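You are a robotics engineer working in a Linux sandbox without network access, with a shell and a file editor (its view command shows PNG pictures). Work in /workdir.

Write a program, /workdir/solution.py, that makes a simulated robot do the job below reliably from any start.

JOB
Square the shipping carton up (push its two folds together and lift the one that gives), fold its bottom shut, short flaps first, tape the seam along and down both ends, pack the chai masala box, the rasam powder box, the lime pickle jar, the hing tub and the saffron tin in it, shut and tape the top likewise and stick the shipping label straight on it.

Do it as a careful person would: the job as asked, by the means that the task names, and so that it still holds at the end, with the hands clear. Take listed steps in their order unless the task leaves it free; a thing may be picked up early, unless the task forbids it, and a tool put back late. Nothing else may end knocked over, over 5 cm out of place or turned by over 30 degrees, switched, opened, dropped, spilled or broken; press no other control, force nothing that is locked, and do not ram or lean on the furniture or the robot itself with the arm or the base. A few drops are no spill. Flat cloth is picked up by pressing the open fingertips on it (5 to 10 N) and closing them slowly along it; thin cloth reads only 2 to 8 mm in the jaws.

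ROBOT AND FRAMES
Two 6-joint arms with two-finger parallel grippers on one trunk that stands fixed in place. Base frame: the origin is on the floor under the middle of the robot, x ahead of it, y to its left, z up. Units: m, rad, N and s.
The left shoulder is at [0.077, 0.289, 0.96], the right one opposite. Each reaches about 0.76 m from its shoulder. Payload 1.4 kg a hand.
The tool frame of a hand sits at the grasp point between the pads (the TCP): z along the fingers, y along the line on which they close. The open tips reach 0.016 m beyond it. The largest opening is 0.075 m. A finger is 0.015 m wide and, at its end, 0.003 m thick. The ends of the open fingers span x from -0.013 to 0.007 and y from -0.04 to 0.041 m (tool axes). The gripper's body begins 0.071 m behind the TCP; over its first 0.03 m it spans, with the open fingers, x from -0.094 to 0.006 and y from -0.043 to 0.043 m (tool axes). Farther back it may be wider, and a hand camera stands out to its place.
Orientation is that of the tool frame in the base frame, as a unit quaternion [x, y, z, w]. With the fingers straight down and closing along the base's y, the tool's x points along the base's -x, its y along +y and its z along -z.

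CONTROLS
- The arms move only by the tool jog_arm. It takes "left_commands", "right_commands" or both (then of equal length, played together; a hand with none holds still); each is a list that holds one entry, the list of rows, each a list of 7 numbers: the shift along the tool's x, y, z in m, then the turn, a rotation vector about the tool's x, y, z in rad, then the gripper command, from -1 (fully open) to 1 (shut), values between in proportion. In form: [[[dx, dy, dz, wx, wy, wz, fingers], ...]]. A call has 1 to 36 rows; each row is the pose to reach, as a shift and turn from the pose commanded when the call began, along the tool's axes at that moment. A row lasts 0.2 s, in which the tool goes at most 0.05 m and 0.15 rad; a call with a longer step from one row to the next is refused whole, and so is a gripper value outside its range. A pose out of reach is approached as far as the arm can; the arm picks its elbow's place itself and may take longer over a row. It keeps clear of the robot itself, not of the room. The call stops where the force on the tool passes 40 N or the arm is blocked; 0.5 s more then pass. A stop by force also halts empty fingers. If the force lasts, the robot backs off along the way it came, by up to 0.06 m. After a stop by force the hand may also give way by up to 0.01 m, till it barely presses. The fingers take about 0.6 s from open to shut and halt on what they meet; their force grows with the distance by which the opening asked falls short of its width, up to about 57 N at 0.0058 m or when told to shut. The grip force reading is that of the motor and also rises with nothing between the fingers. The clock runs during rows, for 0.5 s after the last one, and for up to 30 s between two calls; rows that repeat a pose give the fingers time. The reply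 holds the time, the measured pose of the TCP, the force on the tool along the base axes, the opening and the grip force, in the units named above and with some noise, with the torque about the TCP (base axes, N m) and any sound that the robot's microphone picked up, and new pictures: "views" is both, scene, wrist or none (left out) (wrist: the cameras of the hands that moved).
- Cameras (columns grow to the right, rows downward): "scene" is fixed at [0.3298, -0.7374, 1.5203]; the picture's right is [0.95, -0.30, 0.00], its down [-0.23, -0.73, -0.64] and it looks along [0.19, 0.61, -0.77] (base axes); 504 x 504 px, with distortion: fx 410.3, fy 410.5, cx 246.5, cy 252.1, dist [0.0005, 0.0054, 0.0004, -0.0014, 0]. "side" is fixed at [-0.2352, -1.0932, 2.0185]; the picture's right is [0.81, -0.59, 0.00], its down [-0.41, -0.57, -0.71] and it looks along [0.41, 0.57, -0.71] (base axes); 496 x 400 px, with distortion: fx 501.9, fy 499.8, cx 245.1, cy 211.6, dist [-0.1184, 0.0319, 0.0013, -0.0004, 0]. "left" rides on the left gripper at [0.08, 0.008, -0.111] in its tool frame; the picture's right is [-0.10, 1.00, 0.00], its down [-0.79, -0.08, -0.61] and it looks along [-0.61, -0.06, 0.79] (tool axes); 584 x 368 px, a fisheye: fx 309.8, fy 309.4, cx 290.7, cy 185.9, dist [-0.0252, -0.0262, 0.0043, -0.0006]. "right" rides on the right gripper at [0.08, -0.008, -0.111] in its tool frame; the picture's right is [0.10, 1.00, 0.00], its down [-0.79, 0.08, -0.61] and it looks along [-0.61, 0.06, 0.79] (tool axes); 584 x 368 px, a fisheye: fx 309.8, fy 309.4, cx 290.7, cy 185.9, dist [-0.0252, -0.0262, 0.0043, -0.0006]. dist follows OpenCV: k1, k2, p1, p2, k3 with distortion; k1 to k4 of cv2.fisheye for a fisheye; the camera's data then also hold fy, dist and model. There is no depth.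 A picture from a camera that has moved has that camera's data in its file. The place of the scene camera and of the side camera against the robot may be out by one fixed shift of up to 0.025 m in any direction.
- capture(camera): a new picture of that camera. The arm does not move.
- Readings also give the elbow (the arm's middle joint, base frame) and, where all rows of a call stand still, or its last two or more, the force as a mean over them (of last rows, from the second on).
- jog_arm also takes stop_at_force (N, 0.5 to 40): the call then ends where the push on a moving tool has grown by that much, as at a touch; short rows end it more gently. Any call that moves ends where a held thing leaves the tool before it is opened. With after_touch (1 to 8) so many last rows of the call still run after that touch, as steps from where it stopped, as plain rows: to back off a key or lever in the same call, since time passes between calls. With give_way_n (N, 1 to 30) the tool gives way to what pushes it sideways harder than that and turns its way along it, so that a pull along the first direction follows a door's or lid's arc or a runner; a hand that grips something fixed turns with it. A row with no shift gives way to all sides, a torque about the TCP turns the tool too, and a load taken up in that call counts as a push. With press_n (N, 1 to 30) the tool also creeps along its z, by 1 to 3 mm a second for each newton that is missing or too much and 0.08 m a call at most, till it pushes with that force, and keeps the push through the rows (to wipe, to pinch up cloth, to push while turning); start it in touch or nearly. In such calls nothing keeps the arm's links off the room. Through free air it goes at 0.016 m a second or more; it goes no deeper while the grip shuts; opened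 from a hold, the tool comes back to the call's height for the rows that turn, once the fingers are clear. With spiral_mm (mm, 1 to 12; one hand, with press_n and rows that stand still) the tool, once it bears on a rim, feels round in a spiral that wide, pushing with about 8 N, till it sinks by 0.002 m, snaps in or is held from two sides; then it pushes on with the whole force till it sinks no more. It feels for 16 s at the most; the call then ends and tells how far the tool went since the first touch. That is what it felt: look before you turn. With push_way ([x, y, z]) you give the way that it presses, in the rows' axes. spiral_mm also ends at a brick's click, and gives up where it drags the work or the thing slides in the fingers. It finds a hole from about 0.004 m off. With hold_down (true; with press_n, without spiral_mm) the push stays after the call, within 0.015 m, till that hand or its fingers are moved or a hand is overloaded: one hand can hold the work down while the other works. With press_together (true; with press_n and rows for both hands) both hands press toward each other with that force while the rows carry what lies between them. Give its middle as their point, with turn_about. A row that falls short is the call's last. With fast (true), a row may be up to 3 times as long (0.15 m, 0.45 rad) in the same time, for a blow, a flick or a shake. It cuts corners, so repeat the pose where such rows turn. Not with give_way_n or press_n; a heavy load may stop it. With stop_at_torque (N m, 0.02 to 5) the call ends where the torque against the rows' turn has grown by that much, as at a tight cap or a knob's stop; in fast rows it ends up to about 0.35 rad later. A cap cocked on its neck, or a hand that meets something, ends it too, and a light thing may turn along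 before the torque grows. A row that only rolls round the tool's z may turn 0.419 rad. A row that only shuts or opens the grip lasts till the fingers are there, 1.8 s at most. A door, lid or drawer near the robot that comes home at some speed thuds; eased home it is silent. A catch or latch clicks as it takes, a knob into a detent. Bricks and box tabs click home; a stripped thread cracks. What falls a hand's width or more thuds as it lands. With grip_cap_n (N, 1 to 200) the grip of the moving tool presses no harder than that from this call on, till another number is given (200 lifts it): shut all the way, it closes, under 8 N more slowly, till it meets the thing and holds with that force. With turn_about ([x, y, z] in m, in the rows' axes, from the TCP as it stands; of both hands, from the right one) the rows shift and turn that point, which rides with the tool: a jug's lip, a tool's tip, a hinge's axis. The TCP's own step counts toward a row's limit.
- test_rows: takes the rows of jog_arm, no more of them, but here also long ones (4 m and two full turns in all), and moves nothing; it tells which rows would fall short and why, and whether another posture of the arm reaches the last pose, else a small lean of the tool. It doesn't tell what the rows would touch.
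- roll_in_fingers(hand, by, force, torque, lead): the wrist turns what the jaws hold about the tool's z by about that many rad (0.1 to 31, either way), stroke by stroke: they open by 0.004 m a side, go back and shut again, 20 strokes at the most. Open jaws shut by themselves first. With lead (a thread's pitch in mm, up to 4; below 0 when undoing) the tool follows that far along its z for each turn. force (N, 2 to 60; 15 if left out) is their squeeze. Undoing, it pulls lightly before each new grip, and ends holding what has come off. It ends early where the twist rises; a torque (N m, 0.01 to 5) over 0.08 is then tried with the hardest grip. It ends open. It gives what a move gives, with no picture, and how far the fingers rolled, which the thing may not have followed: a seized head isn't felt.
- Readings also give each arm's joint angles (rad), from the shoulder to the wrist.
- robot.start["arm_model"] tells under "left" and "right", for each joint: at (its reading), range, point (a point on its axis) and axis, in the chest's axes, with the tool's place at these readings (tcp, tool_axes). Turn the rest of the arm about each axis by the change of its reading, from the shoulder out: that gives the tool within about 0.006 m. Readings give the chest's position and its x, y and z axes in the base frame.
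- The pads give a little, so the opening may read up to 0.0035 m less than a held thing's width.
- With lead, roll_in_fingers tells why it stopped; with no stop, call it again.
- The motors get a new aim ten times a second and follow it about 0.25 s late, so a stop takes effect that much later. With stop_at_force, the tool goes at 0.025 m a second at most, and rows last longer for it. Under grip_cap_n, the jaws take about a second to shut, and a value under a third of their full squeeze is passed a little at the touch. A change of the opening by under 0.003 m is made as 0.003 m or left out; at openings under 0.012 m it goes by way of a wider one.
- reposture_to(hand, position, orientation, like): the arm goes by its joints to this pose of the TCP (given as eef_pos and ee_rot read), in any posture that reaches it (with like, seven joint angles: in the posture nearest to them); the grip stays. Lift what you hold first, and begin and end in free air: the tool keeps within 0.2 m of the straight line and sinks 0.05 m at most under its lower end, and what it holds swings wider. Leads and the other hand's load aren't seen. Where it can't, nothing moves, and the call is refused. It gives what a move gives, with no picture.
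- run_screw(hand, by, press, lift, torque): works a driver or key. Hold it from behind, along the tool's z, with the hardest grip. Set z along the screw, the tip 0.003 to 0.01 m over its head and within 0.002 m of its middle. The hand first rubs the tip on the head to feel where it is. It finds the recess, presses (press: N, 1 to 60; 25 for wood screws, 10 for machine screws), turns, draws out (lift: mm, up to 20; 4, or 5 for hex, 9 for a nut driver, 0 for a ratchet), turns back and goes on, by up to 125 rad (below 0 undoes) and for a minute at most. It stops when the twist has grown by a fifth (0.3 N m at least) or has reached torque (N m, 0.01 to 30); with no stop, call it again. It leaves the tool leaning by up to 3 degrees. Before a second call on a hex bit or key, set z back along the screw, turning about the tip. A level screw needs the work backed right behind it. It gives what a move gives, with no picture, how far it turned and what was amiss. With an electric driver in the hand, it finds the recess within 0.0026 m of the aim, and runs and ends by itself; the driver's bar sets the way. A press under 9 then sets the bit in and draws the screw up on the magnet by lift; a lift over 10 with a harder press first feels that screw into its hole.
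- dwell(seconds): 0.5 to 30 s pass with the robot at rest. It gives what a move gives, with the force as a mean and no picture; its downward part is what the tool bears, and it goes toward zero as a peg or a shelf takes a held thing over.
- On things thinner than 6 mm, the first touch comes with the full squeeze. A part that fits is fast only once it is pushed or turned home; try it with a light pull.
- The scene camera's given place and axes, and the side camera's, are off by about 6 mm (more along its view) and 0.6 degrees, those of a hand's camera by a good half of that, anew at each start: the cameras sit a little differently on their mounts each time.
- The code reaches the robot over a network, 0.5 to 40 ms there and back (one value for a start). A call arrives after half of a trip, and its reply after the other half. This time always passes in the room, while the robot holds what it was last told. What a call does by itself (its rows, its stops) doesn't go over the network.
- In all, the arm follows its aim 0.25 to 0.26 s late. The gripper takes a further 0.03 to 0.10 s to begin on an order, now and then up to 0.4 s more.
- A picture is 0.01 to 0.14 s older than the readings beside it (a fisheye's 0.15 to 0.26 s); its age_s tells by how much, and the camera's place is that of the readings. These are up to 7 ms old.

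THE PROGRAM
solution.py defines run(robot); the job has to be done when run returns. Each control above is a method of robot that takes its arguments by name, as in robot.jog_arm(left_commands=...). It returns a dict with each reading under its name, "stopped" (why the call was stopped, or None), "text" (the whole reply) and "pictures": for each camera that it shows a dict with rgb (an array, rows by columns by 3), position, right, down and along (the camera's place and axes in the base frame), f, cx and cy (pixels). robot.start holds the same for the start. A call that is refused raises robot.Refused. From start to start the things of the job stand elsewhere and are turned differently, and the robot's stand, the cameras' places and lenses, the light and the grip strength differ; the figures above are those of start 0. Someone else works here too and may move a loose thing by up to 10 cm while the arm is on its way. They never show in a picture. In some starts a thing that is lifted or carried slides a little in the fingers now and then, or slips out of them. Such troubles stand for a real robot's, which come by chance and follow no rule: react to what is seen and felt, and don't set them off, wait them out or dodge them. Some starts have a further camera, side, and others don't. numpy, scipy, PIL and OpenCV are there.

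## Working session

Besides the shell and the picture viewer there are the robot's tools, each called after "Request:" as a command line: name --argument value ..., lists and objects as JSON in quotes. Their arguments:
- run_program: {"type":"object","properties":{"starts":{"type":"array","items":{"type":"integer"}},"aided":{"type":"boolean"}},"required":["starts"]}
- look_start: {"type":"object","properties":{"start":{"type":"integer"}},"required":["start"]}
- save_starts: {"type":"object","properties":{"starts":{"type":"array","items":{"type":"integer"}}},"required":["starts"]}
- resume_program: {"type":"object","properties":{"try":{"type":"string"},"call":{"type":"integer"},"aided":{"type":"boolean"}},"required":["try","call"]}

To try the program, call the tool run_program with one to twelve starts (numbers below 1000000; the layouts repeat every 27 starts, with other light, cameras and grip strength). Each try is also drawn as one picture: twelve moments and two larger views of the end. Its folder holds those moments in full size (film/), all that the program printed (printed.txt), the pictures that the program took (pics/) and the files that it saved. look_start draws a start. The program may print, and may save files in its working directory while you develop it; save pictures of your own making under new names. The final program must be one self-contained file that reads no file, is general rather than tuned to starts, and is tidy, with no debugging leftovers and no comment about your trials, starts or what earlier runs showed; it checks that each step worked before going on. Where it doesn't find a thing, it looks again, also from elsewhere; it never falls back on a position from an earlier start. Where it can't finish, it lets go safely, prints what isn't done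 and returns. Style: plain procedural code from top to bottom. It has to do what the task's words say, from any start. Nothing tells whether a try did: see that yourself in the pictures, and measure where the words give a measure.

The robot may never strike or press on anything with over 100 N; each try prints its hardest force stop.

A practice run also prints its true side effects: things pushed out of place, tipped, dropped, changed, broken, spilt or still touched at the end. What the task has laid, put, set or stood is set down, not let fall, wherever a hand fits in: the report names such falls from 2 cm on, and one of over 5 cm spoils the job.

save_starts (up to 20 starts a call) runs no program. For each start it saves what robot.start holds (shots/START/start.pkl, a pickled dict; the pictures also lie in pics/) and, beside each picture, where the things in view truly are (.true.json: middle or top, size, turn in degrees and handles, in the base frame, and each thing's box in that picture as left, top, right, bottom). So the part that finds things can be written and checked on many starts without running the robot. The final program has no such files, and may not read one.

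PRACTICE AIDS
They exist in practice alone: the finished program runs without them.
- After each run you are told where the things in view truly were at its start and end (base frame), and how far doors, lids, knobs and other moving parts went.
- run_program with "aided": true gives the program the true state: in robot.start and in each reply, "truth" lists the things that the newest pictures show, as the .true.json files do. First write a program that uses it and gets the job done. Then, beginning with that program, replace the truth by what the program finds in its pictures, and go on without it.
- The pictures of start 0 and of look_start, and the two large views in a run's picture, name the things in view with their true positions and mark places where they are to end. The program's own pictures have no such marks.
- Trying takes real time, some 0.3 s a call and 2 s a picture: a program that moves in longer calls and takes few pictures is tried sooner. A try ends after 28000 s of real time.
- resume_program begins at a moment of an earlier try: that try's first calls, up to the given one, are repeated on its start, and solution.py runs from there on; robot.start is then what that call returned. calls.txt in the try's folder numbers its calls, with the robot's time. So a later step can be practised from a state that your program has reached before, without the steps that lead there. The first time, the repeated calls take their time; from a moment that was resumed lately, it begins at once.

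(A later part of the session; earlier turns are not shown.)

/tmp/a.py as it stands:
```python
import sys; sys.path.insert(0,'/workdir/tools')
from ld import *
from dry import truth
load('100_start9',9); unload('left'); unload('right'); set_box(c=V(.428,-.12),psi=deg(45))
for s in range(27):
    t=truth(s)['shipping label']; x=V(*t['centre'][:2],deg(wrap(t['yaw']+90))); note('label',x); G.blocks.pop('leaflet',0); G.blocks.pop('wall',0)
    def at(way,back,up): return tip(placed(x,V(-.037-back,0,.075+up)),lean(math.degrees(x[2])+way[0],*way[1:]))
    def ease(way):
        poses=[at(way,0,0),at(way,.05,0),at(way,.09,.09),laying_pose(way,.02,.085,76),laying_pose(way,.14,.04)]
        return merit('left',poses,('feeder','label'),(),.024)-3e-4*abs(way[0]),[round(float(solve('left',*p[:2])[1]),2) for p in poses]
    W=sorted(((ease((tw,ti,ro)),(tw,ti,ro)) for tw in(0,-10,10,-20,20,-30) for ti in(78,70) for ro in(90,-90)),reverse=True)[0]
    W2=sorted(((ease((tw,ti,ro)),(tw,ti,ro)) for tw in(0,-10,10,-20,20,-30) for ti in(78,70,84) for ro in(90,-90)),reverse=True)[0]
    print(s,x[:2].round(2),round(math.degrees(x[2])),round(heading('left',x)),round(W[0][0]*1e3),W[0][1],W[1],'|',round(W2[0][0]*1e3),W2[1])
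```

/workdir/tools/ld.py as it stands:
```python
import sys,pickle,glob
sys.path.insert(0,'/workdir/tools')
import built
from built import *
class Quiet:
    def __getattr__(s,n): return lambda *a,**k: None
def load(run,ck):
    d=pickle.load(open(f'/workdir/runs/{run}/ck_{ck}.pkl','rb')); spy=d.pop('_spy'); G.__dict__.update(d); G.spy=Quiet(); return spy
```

```bash
cd /workdir; ls; cp -r src bak/src_112; wc src/*; cat exp/a.py; cat tools/build.py
```

```text
bak
cmd
data
dev
exp
exp1.py
joints.log
old
pics
runs
shots
solution.py
src
start0
tools
v
      0       0       0 src/__pycache__
     69     487    3447 src/calib.py
    148    1168    7504 src/carton.py
    239    1831   12690 src/erect.py
    168    1140    8267 src/fold.py
    108     622    3618 src/geo.py
    330    2104   14912 src/handling.py
     97     547    7177 src/harness.py
      1       9      58 src/head.txt
     83     456    3650 src/job.py
      0       0       0 src/joints.log
    320    1754   12232 src/motion.py
    153    1083    7895 src/pack.py
     72     481    3380 src/scene.py
    255    1728   12311 src/seal.py
    130     985    6151 src/space.py
    241    2141   13630 src/things.py
    223    1621   10877 src/vision.py
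   2637   18157  127799 total
def drop(tag):
    fingers('right',-0.6); unload('right'); ask(G.robot.dwell,seconds=1.5); leave('right'); travel({'right':LOOKOUT['right']},grip=-1.0); [snap(n) for n in ('right',*G.watchers)]
    t=G.spy.fresh('red tape gun',3); log('   DROP',tag,t and (t['centre'],t['yaw'],t['tilt']))
def exp():
    i=int(open('/tmp/cnt').read()); open('/tmp/cnt','w').write(str(i+1))
    box=(G.box.c,G.box.psi); flat=(G.box.c+V(.02,-.03,0),0.0)
    a=roller_pose(box,-.17,.06,70); r=on_gun(G.rack,G.grasp,.03)
    goals=[roller_pose(box,-0.02,0.04,68),a,roller_pose(box,.04,.025,57),place_of('right',(reach('right',*a[:2])+reach('right',*r))/2),roller_pose(flat,-.19,.05,85),roller_pose((box[0]-Z*.085,box[1]),-.17,-.035,85)]
    travel({'right':goals[i]},pace=0.08); drop(i)
#!/usr/bin/env python
"""build.py final | build.py 'devrun args'  -> solution.py ; always writes tools/built.py (dev, importable)"""
import sys,re
ORDER='geo motion space vision calib things carton scene handling erect fold seal pack job'.split()
def join(dev):
    imports,body=[],[]
    for m in ORDER+['harness']*dev:
        out=[]
        for l in open(f'/workdir/src/{m}.py').read().split('\n'):
            if re.match(r'from (%s) import \*'%'|'.join(ORDER),l): continue
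            if re.match(r'(import|from) \S+',l): imports.append(l); continue
            if l.rstrip().endswith('# dev') and not dev: continue
            out.append(l)
        body.append('\n'.join(out).strip('\n'))
    std=sorted({l for l in imports if re.match(r'(import|from) (math|re|types|itertools|pickle)',l)},key=lambda l:(l[0]=='f',l)); rest=sorted(set(imports)-set(std),key=lambda l:(l[0]=='f',l))
    head=open('/workdir/src/head.txt').read()
    return re.sub(r'\n{4,}','\n\n\n',head+'\n'.join(std)+'\n\n'+'\n'.join(rest)+'\n\n'+'\n\n\n'.join(body)+'\n')
open('/workdir/tools/built.py','w').write(join(True))
if len(sys.argv)>1:
    open('/workdir/solution.py','w').write(join(False) if sys.argv[1]=='final' else join(True)+(open(sys.argv[2]).read() if len(sys.argv)>2 else '')+f'\ndef run(robot):\n    devrun(robot,{sys.argv[1]})\n')wc: src/__pycache__: Is a directory
```

```bash
cd /workdir; cat src/handling.py src/job.py src/harness.py src/head.txt
```

```text
from scene import *

# The gun's roller, and balls that cover the gun.
ROLLER = V(0.1415, -0.0505, 0)
GUN_BALLS = np.array([(x, -0.019, 0, 0.017) for x in (-0.14, -0.11, -0.08, -0.05, -0.02)] +
                     [(0.039 + 0.028 * math.cos(a), 0.008 + 0.028 * math.sin(a), z, 0.026) for a in np.arange(6) * math.pi / 3 for z in (-0.006, 0.006)] +
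                     [(0.1415, -0.0505, z, 0.012) for z in (-0.018, 0, 0.018)] + [(0.105, -0.03, z, 0.018) for z in (-0.012, 0.012)])


def grip_for(width):
    return max(-1.0, 1 - width / 0.0375)


def grip_height(name, tilt):
    """How high above its foot one of the goods is held; the boxes by their very top, so that the hand's camera clears the carton's flaps."""
    return GOODS[name][2] - (0.003 if tilt <= 30 and not GOODS[name][3] else 0.012)


def good_pose(name, x, turn, tilt, back=0.0):
    """The left hand's pose for holding one of the goods, or backed off from there."""
    R = lean(turn, tilt)
    return placed(x, Z * grip_height(name, tilt)) + unit(Z - R[:, 2] / 2) * back, R


def grasps(name, x, tilts, narrow=False):
    """Ways to take one of the goods at x, the easiest first: (merit, heading, tilt, width)."""
    a, b, _, is_round, _ = GOODS[name]
    ways = [(t, a) for t in range(-150, 91, 15)] if is_round else [(math.degrees(x[2]) + 90 * k, (b, a)[k % 2]) for k in range(0, 4, 2 if narrow else 1)]
    rated = [(merit('left', [good_pose(name, x, turn, tilt, back) for back in (0, 0.028, 0.055)], ('table',), (name,), min(0.075, width + 0.022))
              - 0.008 * (width > b) - 1e-4 * i - 2e-5 * abs((turn - heading('left', x) + 180) % 360 - 180), turn, tilt, width) for turn, width in ways for i, tilt in enumerate(tilts)]
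    return sorted((e for e in rated if e[0] > 0), reverse=True)


def good_balls(name, x, turn, tilt):
    """Balls, in the tool's frame, that cover one of the goods once it is taken at x."""
    a, b, high, _, _ = GOODS[name]
    (p, R), r = good_pose(name, x, turn, tilt), min(b, high) / 2
    return np.array([(*((placed(x, V(along, 0, z)) - p) @ R), b / 2) for along in ((b - a) / 2, (a - b) / 2) for z in (r, high - r)])


def pick(name, choose):
    """Takes one of the goods by the grasp that choose(place) gives; returns that grasp, or None where it gives none."""
    confirmed = False
    for _ in range(6):
        x = G.at[name]
        grasp = choose(x)
        if grasp is None:
            return None
        _, turn, tilt, width = grasp
        travel({'left': good_pose(name, x, turn, tilt, 0.055)}, grip=grip_for(width + 0.024))
        settle('left')
        seen = fit_good([snap(n) for n in ('left', *G.watchers)], name, x, [x[2]])
        if seen is not None and np.linalg.norm((seen - x) * (1, 1, 0.05)) < 0.018:
            ahead, twist = rot(Z, deg(turn)) @ X, 0.0 if GOODS[name][3] else (seen[2] - x[2]) * 0.6
            x, turn = V(*(seen - 0.4 * ahead * ((seen - x) @ ahead))[:2], x[2] + twist), turn + math.degrees(twist)
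            note(name, x)
            G.spy.thing(name)  # dev
        elif not confirmed:
            confirmed = np.linalg.norm((find(name) - x)[:2]) < 0.008
            continue
        confirmed = False
        go({'left': [good_pose(name, x, turn, tilt, back) for back in (0.045, 0)]}, step=0.012)
        settle('left')
        if lag('left')[2] < 0.008:
            fingers('left', 1.0, grip_cap_n=25)
            go({'left': [(aim('left')[0] + Z * 0.02, aim('left')[1])]}, step=0.012)
            log('   gripped', name, G.r['left_width'], width)  # dev
            if abs(G.r['left_width'] - width + 0.001) < 0.005:
                del G.blocks[name]
                G.held['left'], G.load['left'] = good_balls(name, x, turn, tilt), (0.1, np.zeros(3))
                G.carried = (name, x[2] - deg(turn), tilt, width)
                return G.carried
            go({'left': [good_pose(name, x, turn, tilt)]}, step=0.012)
        fingers('left', grip_for(width + 0.024), grip_cap_n=200)
        go({'left': [good_pose(name, x, turn, tilt, 0.06)]}, step=0.02)
        find(name)
    raise Trouble(f'the {name} could not be picked up')


def lower(p, R):
    """Lowers what the left hand holds until it stands; returns how far short of that something stops it."""
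    for up in (0.04, 0.012, -0.003):
        if up < 0 and lag('left')[2] < 0.008:
            settle('left')
        go({'left': [(p + Z * up, R)] * (1 + (up < 0))}, step=0.012 if up > 0 else 0.006)
        if lag('left')[2] > (0.02 if up > 0 else 0.013):
            return up + lag('left')[2]
    return 0.0


def put(way, out):
    """Carries what the left hand holds along a way that ends where it is to stand, lets go and leaves by another.

    Where something stops it short of that, it is lifted and lowered again a little to one side."""
    name, twist, tilt, width = G.carried
    p, R = way[-1]
    back, short = unit(R[:, 0] * (1, 1, 0)), 0.0
    travel({'left': way[0]})
    settle('left')
    go({'left': way[:-1]}, step=0.015)
    for shift in (0 * Z, 0.008 * back, 0.008 * (back + R[:, 1]), 0.008 * (back - R[:, 1]), -0.008 * back, 0 * Z):
        if short:
            G.bias['left'] = np.zeros(6)
            go({'left': [(p + shift + Z * (short + 0.02), R)] * 2}, step=0.015)
        short = lower(p + shift, R)
        log('   put', name, G.r['left_width'], (lag('left') * 1000).round(), round(short * 1000))  # dev
        if not short:
            break
    if short > 0.02:
        go({'left': way[-2::-1]}, step=0.02)
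        raise Trouble(f'the {name} does not go down to its place')
    kept, foot = G.r['left_width'] > width - 0.008, pose('left')[0] - R @ lean(0, tilt).T @ Z * grip_height(name, tilt)
    unload('left')
    G.carried = None
    fingers('left', grip_for(width + 0.012), grip_cap_n=200)
    go({'left': [(p + shift + Z * 0.025, R)] + out}, step=0.02)
    note(name, V(*foot[:2], math.atan2(-R[0, 1], R[1, 1]) + twist))
    G.spy.thing(name)  # dev
    return kept


def bring(name, choose, ways):
    """Takes one of the goods and puts it down by ways(), anew if it slips; returns whether there was a grasp for that."""
    for _ in range(4):
        if not pick(name, choose):
            return False
        try:
            if put(*ways()):
                return True
        except Slipped:
            G.carried = None
            p, R = aim('left')
            go({'left': [(p + Z * 0.03, R, 0.0)]}, grip_cap_n=200)
        find(name)
    raise Trouble(f'the {name} keeps slipping')


def in_the_way(place, high, margin):
    """Whether a thing at some place would be near the room that the work on the carton needs."""
    return gaps(G.needed[:, :3], G.needed[:, 3], [block((*place[:2], TABLE + high / 2), 0, (0.05, 0.05, high))]).min(initial=1) < margin


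def free_places(name):
    """Places on the left of the table, clear of the work, where one of the goods could stand; the roomiest first."""
    P = ground(G.table[0] + 0.045, 0.64, 0.1, min(G.table[1] - 0.045, 0.36), TABLE + 0.03, 0.02).reshape(-1, 3)
    gap = gaps(P, 0.03, [b for n, b in G.blocks.items() if n not in ('table', name)])
    order = np.argsort(0.05 * np.linalg.norm(P[:, :2] - (0.45, 0.26), axis=1) - np.minimum(gap, 0.06))
    return [P[i, :2] for i in order if gap[i] > 0.015 and not in_the_way(P[i], GOODS[name][2], 0.016)]


def park(name, tilts=()):
    """Sets one of the goods aside, where it can later be taken with one of some tilts. Returns whether there was a way."""
    def choose(x):
        for grasp in grasps(name, x, (20, 10, 30, 0, 40, 50, 56, 61, 66))[:6]:
            for place in free_places(name)[:25]:
                for turn in heading('left', place) + V(0, -30, 30, -60, 60, -90, 90):
                    G.aside = (V(*place, x[2] + deg(turn - grasp[1])), turn)
                    poses = [good_pose(name, G.aside[0], turn, grasp[2], back) for back in (0, 0.055)]
                    if merit('left', poses, ('table',), (name,), grasp[3] + 0.02) > 0.01 and (not tilts or grasps(name, G.aside[0], tilts, True)):
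                        return grasp
        return None
    return bring(name, choose, lambda: way_down(*G.aside))


def way_down(x, turn):
    """The left hand's ways for standing what it holds on the table, and for leaving it."""
    name, _, tilt, _ = G.carried
    p, R = good_pose(name, x, turn, tilt)
    return [(p + Z * 0.04, R), (p, R)], [good_pose(name, x, turn, tilt, 0.06)]


def set_aside():
    if G.carried:
        place = free_places(G.carried[0])[0]
        put(*way_down(V(*place, 0), heading('left', place)))


def gun_grasp(tilt, flipped, side=0, turn=0):
    """The right hand's pose on the handle in the gun's frame; flipped, its camera is toward the nose.

    Taken from one side or askew, the gun may turn square to the jaws as they shut."""
    return V(-0.052, -0.019, -0.003 + abs(side) / 15000), rot(X, deg(side)) @ rot(Z, deg(turn)) @ rot(Y, -deg(tilt)) @ DOWN @ rot(Z, math.pi * flipped)


def squared(grasp):
    p, R = grasp
    return p, frame(R[:, 2] * (1, 0, 1), Y * np.sign(R[1, 1]))


WORK_GRASP = gun_grasp(30, True)
PLAIN_GRASPS = [gun_grasp(tilt, flipped) for flipped in (False, True) for tilt in (15, 25, 5, 35, 45)]


def odd_grasps():
    """Grasps for a gun that lies awkwardly: all that keep the hand clear of its head."""
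    hand = hand_balls(0.05)
    ways = itertools.product((-45, -30, -15, 0, 15, 30, 45, 60), (False, True), range(-105, 106, 15), (0, -25, 25))
    return [(p, R) for p, R in (gun_grasp(*way) for way in ways) if gaps(p + hand[:, :3] @ R.T, hand[:, 3], [HEAD]).min() > 0.003]


def on_gun(x, grasp, back=0.0):
    """The right hand's pose for a grasp on the gun at x, or backed off from there."""
    (p, R), (at, A) = grasp, gun_frame(x)
    out = unit(np.cross(X, R[:, 1]))
    return at + A @ (p - out * np.sign(out @ R[:, 2]) * back), A @ R


def gun_ease(x, grasp):
    """The merit of a grasp on the gun at x; the fingertips may brush what it rests on."""
    poses, under = [on_gun(x, grasp, back) for back in (0, 0.07)], [name for name in G.blocks if name.startswith(('table', 'leaflet', 'flap'))]
    (p, R), hand = poses[0], hand_balls(0.05)
    sunk = -gaps(p + hand[:, :3] @ R.T, hand[:, 3], [G.blocks[name] for name in under]).min()
    return min(merit('right', poses, under, ('gun', 'handle', 'carton'), 0.05), 2 * (0.012 - sunk))


def carry_gun(grasp):
    p, R = G.grasp = grasp
    G.load['right'], G.point['right'] = (0.36, R.T @ (V(0.02, -0.005, 0) - p)), R.T @ (ROLLER - p)
    G.held['right'] = np.column_stack([(GUN_BALLS[:, :3] - p) @ R, GUN_BALLS[:, 3]])


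def grip_gun(x, grasp):
    """Takes the gun's handle and lifts it; returns whether that worked, else the hand backs off."""
    go({'right': [on_gun(x, grasp, back) for back in (0.05, 0)]}, step=0.015)
    settle('right')
    if lag('right')[2] < 0.008:
        fingers('right', 1.0)
        log('   gripped gun', G.r['right_width'], G.r['right_grasp_force'])  # dev
        if 0.0175 < G.r['right_width'] < (0.0255 if abs(grasp[1][1, 1]) > 0.999 else 0.042):
            del G.blocks['gun'], G.blocks['handle']
            carry_gun(grasp)
            p, R = aim('right')
            go({'right': [(p + Z * (0.03 + 0.04 * abs(R[2, 1])), R)] * 2}, step=0.01)
            log('   lifted gun', G.r['right_width'])  # dev
            carry_gun(squared(grasp) if G.r['right_width'] < 0.0255 else grasp)
            return True
        fingers('right', -0.4)
    go({'right': [on_gun(x, grasp, 0.07)]})
    return False


def take_gun(choose):
    """Takes the gun by the grasp that choose(place) gives; returns whether it gave one."""
    for _ in range(6):
        x = G.at['gun'] if 'gun' in G.at else find('gun')
        grasp = choose(x)
        if grasp is None:
            return False
        del G.at['gun']
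        travel({'right': on_gun(x, grasp, 0.07)}, grip=-0.4)
        settle('right')
        seen = fit_gun([snap(n) for n in ('right', *G.watchers)], [x], 0.03)
        if seen is None:
            continue
        G.at['gun'] = seen; G.spy.thing('gun'); del G.at['gun']  # dev
        if span(on_gun(x, grasp), on_gun(seen, grasp), 0.025, 0.25) > 1:
            note('gun', seen)
        elif grip_gun(seen, grasp):
            return True
    raise Trouble('the tape gun could not be picked up')


def lay_gun(x):
    def above(up):
        p, R = on_gun(x, G.grasp)
        return p + Z * up, R
    travel({'right': above(0.03)}, pace=0.08)
    settle('right')
    go({'right': [above(0.004)]}, step=0.01)
    unload('right')
    go({'right': [above(0.0)] * 2})
    fingers('right', -0.4)
    go({'right': [on_gun(x, G.grasp, 0.07)]})
    note('gun', x[:3])
    G.spy.thing('gun')  # dev


def leave(h):
    """Ends a hand's push, opens it unless it carries something, and draws it back a little."""
    p, R = aim(h)
    go({h: [(p, R, G.grip[h] if G.load[h] else min(G.grip[h], -0.4), 0 * Z), (p, R), (p + Z * 0.04 - R[:, 2] * 0.02, R)]}, step=0.012)
    if not G.load[h]:
        unload(h)


def with_gun(work):
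    """Does some work with the gun, and anew when the gun slips out of the hand."""
    for _ in range(4):
        try:
            return work()
        except Slipped:
            leave('right')
    raise Trouble('the tape gun keeps slipping')


def move_gun(goal):
    """Lays the gun elsewhere; returns where it was.

    Where no grasp suits both places, it is laid at a third one first, tipped on an edge if need be."""
    def choose(x):
        starts.append(x)
        grasp = max(PLAIN_GRASPS, key=lambda g: min(gun_ease(x, g), gun_ease(goal, g)))
        if len(x) > 3 or min(gun_ease(x, grasp), gun_ease(goal, grasp)) < 0:
            grasp = max(odd_grasps(), key=lambda g: min(gun_ease(x, g), 0.012) + 0.02 * np.abs(g[1][1:, 1]).max() + 0.002 * (gun_ease(goal, g) > 0))
        log('   gun way', round(gun_ease(x, grasp), 3), grasp[1][:, 2].round(2), grasp[1][:, 1].round(2))  # dev
        if gun_ease(x, grasp) < -0.004:
            raise Trouble('the tape gun lies out of reach')
        return grasp

    def work():
        take_gun(choose)
        places = [goal] + [V(0.45, -0.56, deg(turn), high, 0, deg(roll)) for high, roll in ((0, 0), (0.02, 30), (0.024, -30)) for turn in (30, -10, 70, -50, 110, -90, 150, -130, 180)]
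        place = max(places, key=lambda x: min(gun_ease(x, G.grasp), 0.0 if x is goal else -1e-6))
        log('   to', place.round(2), round(gun_ease(place, G.grasp), 3))  # dev
        lay_gun(place)
        return place is goal
    starts = []
    for _ in range(4):
        if with_gun(work):
            return starts[0]
    raise Trouble('the tape gun cannot be brought to its place')


def fetch_gun():
    """Takes the gun as it is held for taping."""
    for _ in range(3):
        if take_gun(lambda x: WORK_GRASP if len(x) == 3 and gun_ease(x, WORK_GRASP) > 0 else None):
            return
        move_gun(G.rack)
    raise Trouble('the tape gun lies out of reach')
from pack import *


def work_zone(work):
    """The room that the standing carton and the left hand need round a place."""
    c = V(*work, TABLE + 2 * RIM)
    poses = [clamp_pose('left', V(work[0] + dx, work[1], TABLE + z), 0.0, turn, 0.03) for dx, z, turn in ((-0.026, 0.1, 0), (0.035, 0.087, 85))]
    poses += [end_pose((c, deg(turn)), 0, 0.03) for turn in (0, 25, 48)]
    return room_for(poses, np.array([spot((c, deg(turn)), v, u, -0.07) for turn in (-5, 10, 25, 40, 52) for v in np.linspace(-0.085, 0.085, 5) for u in np.linspace(-0.12, 0.12, 7)]))


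def choose_places():
    """Where the carton is opened, where its bottom is shut and where it is packed, clear of the label feeder, and where the gun waits."""
    def clear(zone, enough):
        return min(enough, gaps(zone[:, :3], zone[:, 3], [G.blocks['feeder'], G.blocks['label']]).min())

    def rack_ease(x):
        return min(gun_ease(x, WORK_GRASP), gun_ease(x, gun_grasp(15, False)), x[1] - G.table[2] - 0.08, G.bench[1] - 0.335 - x[1])
    benches = [V(max(x, G.table[0] + 0.115), y) for y in np.arange(-0.22, -0.321, -0.02) for x in (0.47, 0.445, 0.42)]
    G.bench = max(benches, key=lambda place: clear(opening(V(*place, 0))[1], 0.018))
    works = [V(max(x, G.table[0] + 0.105), y) for y in np.arange(-0.14, -0.181, -0.01) for x in (0.44, 0.425, 0.41)]
    G.work = max(works, key=lambda place: clear(work_zone(place), 0.005))
    nearer = [V(max(x, G.table[0] + 0.105), y) for y in np.arange(-0.115, -0.176, -0.01) for x in (0.428, 0.412)]
    G.packing = max(nearer, key=lambda place: clear(work_zone(place), 0.008))
    log('   clear', clear(opening(V(*G.bench, 0))[1], 1), clear(work_zone(G.work), 1))  # dev
    G.rack = max((V(x, y, deg(turn)) for y in (-0.61, -0.63, -0.59, -0.65, -0.67) for x in (0.46, 0.43) for turn in (30, 25)), key=rack_ease)
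    log('   places', G.bench, G.work, G.packing, G.rack, np.round(G.table, 3))  # dev


def prepare():
    """Calibrates, looks round, and clears the gun and the goods out of the way."""
    G.flat = calibrate()
    G.blocks['carton'] = block((*G.flat[:2], TABLE + 0.007), G.flat[2], (0.272, 0.41, 0.014))
    survey()
    choose_places()
    G.home = move_gun(G.rack)
    clear_away(np.vstack([work_zone(G.work), work_zone(G.packing)]))


def shut_bottom():
    crease_short()
    fold_short()
    fold_far()
    fold_near()


def shut_top():
    see_box(*HANDS)
    fold_short()
    fold_far()
    fold_near()


def tidy():
    if G.home is not None:
        move_gun(G.home)
    travel(LOOKOUT, grip=-1.0)


STEPS = [('clearing the table', prepare), ('squaring the carton up', square_up), ('standing it up', stand_up), ('folding its bottom shut', shut_bottom),
         ('taping the bottom', seal), ('turning it over', flip), ('packing', pack), ('folding its top shut', shut_top),
         ('taping the top', seal), ('sticking the label on', stick_label), ('putting the tape gun back', tidy)]


def let_go():
    """Ends all pushing, sets down what the hands carry, puts the gun back and draws the hands clear."""
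    for step in (lambda: leave('right'), lambda: leave('left'), lambda: G.load['right'] and lay_gun(G.rack), set_aside, tidy):
        try:
            step()
        except Exception as trouble:
            print(f'While letting go: {trouble}.')


def run(robot):
    begin(robot)
    for i, (name, step) in enumerate(STEPS):
        try:
            step()
        except Exception as trouble:
            print(f'Stopped while {name}: {trouble}. Not done: {", ".join(name for name, _ in STEPS[i:])}.')
            let_go()
            return
    print('The carton is packed, taped and labelled.')
import pickle, glob, time, os, traceback
def wrap(a,per=360): return (a+per/2)%per-per/2
class Spy:
    """Development harness: wraps the robot, logs to log.txt, keeps the truth apart from the program."""
    def __init__(s,robot,n=0):
        s.robot,s.n,s.T,s.seen,s.t,s.watch,s.fr,s.last=robot,n,{},{},0,False,None,''; s.loud=s.pics=False; s.Refused=robot.Refused; s.f=open('log.txt','a'); s.start=s.take(robot.start); s.k=n
    def take(s,r):
        r=dict(r); t=r.pop('truth',None) or []
        for x in (t.get('things',t) if isinstance(t,dict) else t): s.T[x['name']]=x; s.seen[x['name']]=s.n
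        s.t=r.get('t',s.t); return r
    def say(s,*a):
        s.f.write(f'[{s.n} {s.t:.0f}s] '+' '.join(f'{x:.4g}' if isinstance(x,float) else str(x) for x in a)+'\n'); s.f.flush()
    def __getattr__(s,name):
        fn=getattr(s.robot,name)
        def call(**kw):
            if s.pics and name=='jog_arm' and 'views' not in kw: kw['views']='scene'
            r=fn(**kw); s.n+=1
            r=s.take(r)
            known=('stops so far','t:','left_','right_','chest','left joints','right joints')
            extra=[l for l in r['text'].split('\n') if l.strip() and not l.startswith(known)] if name!='capture' else []
            if extra or r.get('stopped'): s.say('   >>',' | '.join(extra)[:130],*((r['left_force'],r['right_force']) if r.get('stopped') else ()))
            if s.watch and name=='jog_arm':
                st=s.state()
                if st!=s.last or s.loud: s.say('     ~',st,*((r['left_force'],r['right_force']) if s.loud else ()))
                s.last=st
            return r
        return call
    def fresh(s,n,age=6): return s.T.get(n) if s.n-s.seen.get(n,-99)<=age else None
    def state(s,age=0):
        C='shipping carton'; out=[f"{n[16:].replace(' flap','').replace(' bottom','B').replace(' top','T').replace(' wall','W')}={t['now']:.0f}" for n,t in sorted(s.T.items()) if 'now' in t and s.fresh(n,age) and ('wall' in n and 'left' in n and abs(t['now']-90)>2.5 or 'flap' in n and abs(t['now'])>2.5 and abs(t['now']-90)>.6)]
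        t=s.fresh(C,age)
        return ' '.join(out)+(f" {t['centre']} yaw {t['yaw']:.0f}"+(f" tilt {t['tilt']}" if t['tilt']!=90 else '') if t else '')
    def true_flat(s):
        b,l=s.T['shipping carton back wall'],s.T['shipping carton left wall']
        u=unit((V(*l['centre'])-V(*b['centre']))*V(1,1,0)); c=V(*b['centre'])+u*0.085
        return V(c[0],c[1],math.atan2(u[1],u[0])-math.pi/2)
    def framed(s,flat):
        try: s.fr=(s.true_flat(),V(*flat)); s.say('frame off',((s.fr[1]-s.fr[0])[:2]*1e3).round(),round(wrap(math.degrees(s.fr[1][2]-s.fr[0][2])),1))
        except KeyError: s.fr=(np.zeros(3),np.zeros(3))
    def to(s,p,yaw=0):
        tf,fl=s.fr; d=deg(wrap(math.degrees(fl[2]-tf[2])))
        return V(*(fl[:2]+(rot(Z,d)@V(p[0]-tf[0],p[1]-tf[1],0))[:2]),p[2] if len(p)>2 else 0),yaw+math.degrees(d)
    def thing(s,name):
        t=s.fresh({'gun':'red tape gun','label':'shipping label'}.get(name,name),12)
        if not t: return
        p,y=s.to(t['centre'],t['yaw']); x=G.at[name]
        s.say('     err',name,((x[:2]-p[:2])*1e3).round(),'' if name in GOODS and GOODS[name][3] else round(wrap(math.degrees(x[2])-y-(90 if name=='label' else 0),360 if name in('gun','label') else 180)),'tilt',t['tilt'])
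    def keep(s,kind,cams,**d):
        pickle.dump(dict(d,cams=[slim(c) for c in cams],cast=G.cast,level=G.level,T={k:v for k,v in s.T.items() if s.fresh(k)},fr=s.fr),open(f'd_{kind}_{s.n:03d}.pkl','wb'))
    def true_box(s):
        w={k:s.fresh('shipping carton'+k) for k in (' left wall',' right wall','',' back wall')}; P={k:s.to(t['centre'])[0] for k,t in w.items() if t}
        c=(P[' left wall']+P[' right wall'])/2 if ' left wall' in P and ' right wall' in P else (P['']+P[' back wall'])/2 if '' in P and ' back wall' in P else None
        t=w[''] or w[' back wall']
        return c,(wrap(s.to(t['centre'],t['yaw'])[1]+90,180) if t else None)
    def box(s,cams,best,free):
        n=best[0]; c,psi=s.true_box() if s.T else (None,None)
        s.say('   box',n['c'][:2].round(3),round(math.degrees(n['psi'])),*(f"{k}={math.degrees(n[k]) if k=='skew' else n[k]:.0f}" for k in free),f'{best[1]:.2f}/{best[2]:.2f}',
              'err',c is not None and ((n['c']-c)[:2]*1e3).round(),psi is not None and round(math.degrees(n['psi'])-psi),'|',s.state(6).split(' [')[0])
        s.keep('box',cams,best=best,free=free)
    def lying(s,cams,x,pure,cover):
        c,_=s.true_box() if s.T else (None,None)
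        s.say('   lying',x[:2].round(3),np.degrees(x[2:]).round(),f'{pure:.2f}/{cover:.2f}','err',c is not None and ((x[:2]-c[:2])*1e3).round(),'|',s.state(6)); s.keep('lying',cams,x=x)
    def flat(s,cams,x,pure,cover):
        try: t=s.true_flat(); p,y=s.to(t,math.degrees(t[2])); e=(((x-p)[:2]*1e3).round(),round(wrap(math.degrees(x[2])-y)))
        except KeyError: e=''
        s.say('   flat',x[:2].round(3),round(math.degrees(x[2])),f'{pure:.2f}/{cover:.2f}','err',*e)
    def label(s):
        t=s.fresh('shipping label'); c,psi=s.true_box() if s.T else (None,None)
        if t and c is not None:
            p,y=s.to(t['centre'],t['yaw']); s.say('     label vuz',((p-c)@rot(Z,deg(psi))*1e3).round(),'turn',round(wrap(y-psi,90),1),'tilt',t['tilt'])
    def gun(s,tag):
        if not s.T: return
        if not s.fresh('red tape gun',0): snap('scene')
        t=s.fresh('red tape gun',0)
        if not t: return
        p,R=pose('right'); Rg=R@G.grasp[1].T; o=p-Rg@G.grasp[0]; A=rot(Z,G.box.psi)
        s.say('     gun',tag,'true-model vuz',(A.T@(s.to(t['centre'])[0]-o)*1e3).round(),'tilt',t['tilt'],round(math.degrees(math.acos(Rg[2,2]))),'roller',(A.T@(fingertip('right')-G.box.c)*1e3).round())
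def slim(cam): return {k:v for k,v in cam.items() if k in('p','R','f','c','k','fish','rgb','name','arms')}
def ckpt(name):
    d={k:v for k,v in G.__dict__.items() if k not in('robot','say','spy')}; d['_spy']={k:getattr(G.spy,k) for k in ('n','T','seen','fr')}
    pickle.dump(d,open(f'ck_{name}.pkl','wb')); log('== ckpt',name,'call',G.spy.n,time.strftime('%H:%M:%S'),f'cpu {time.process_time():.0f}')
def devrun(robot,last=99,src=None,first=0,watch=(),pics=(),loud=False,ck=None,exp=None):
    spy=Spy(robot); spy.loud=loud
    if src:
        d=pickle.load(open(glob.glob(f'/workdir/runs/{src}/ck_{ck or first}.pkl')[0],'rb')); spy.__dict__.update(d.pop('_spy')); G.refusals=0; G.__dict__.update(d); G.robot=spy
    else: begin(spy)
    G.say,G.spy=spy.say,spy
    try:
        if exp: spy.watch=bool(watch); exp()
        for i,(name,step) in enumerate(STEPS):
            if first<=i<=last:
                log('==',i,name); spy.watch=i in watch; spy.pics=i in pics; step(); ckpt(i+1)
    except Trouble as e: log('TROUBLE',e)
    except Exception: log('CRASH',traceback.format_exc())
def state(tag,box=None):
    box=box or (G.box.c,G.box.psi); A=rot(Z,box[1]); c,psi=G.spy.true_box()
    log('  ',tag,*(f"{h[0]} at {((fingertip(h)-box[0])@A*1e3).round()} F {(V(*G.r[h+'_force'])@A).round()}" for h in HANDS),'box',c is not None and ((c-box[0])@A*1e3)[:2].round(),psi is not None and round(psi-math.degrees(box[1]),1),G.spy.T['shipping carton']['tilt'])
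"""Sets up, packs, tapes and labels a shipping carton."""
```

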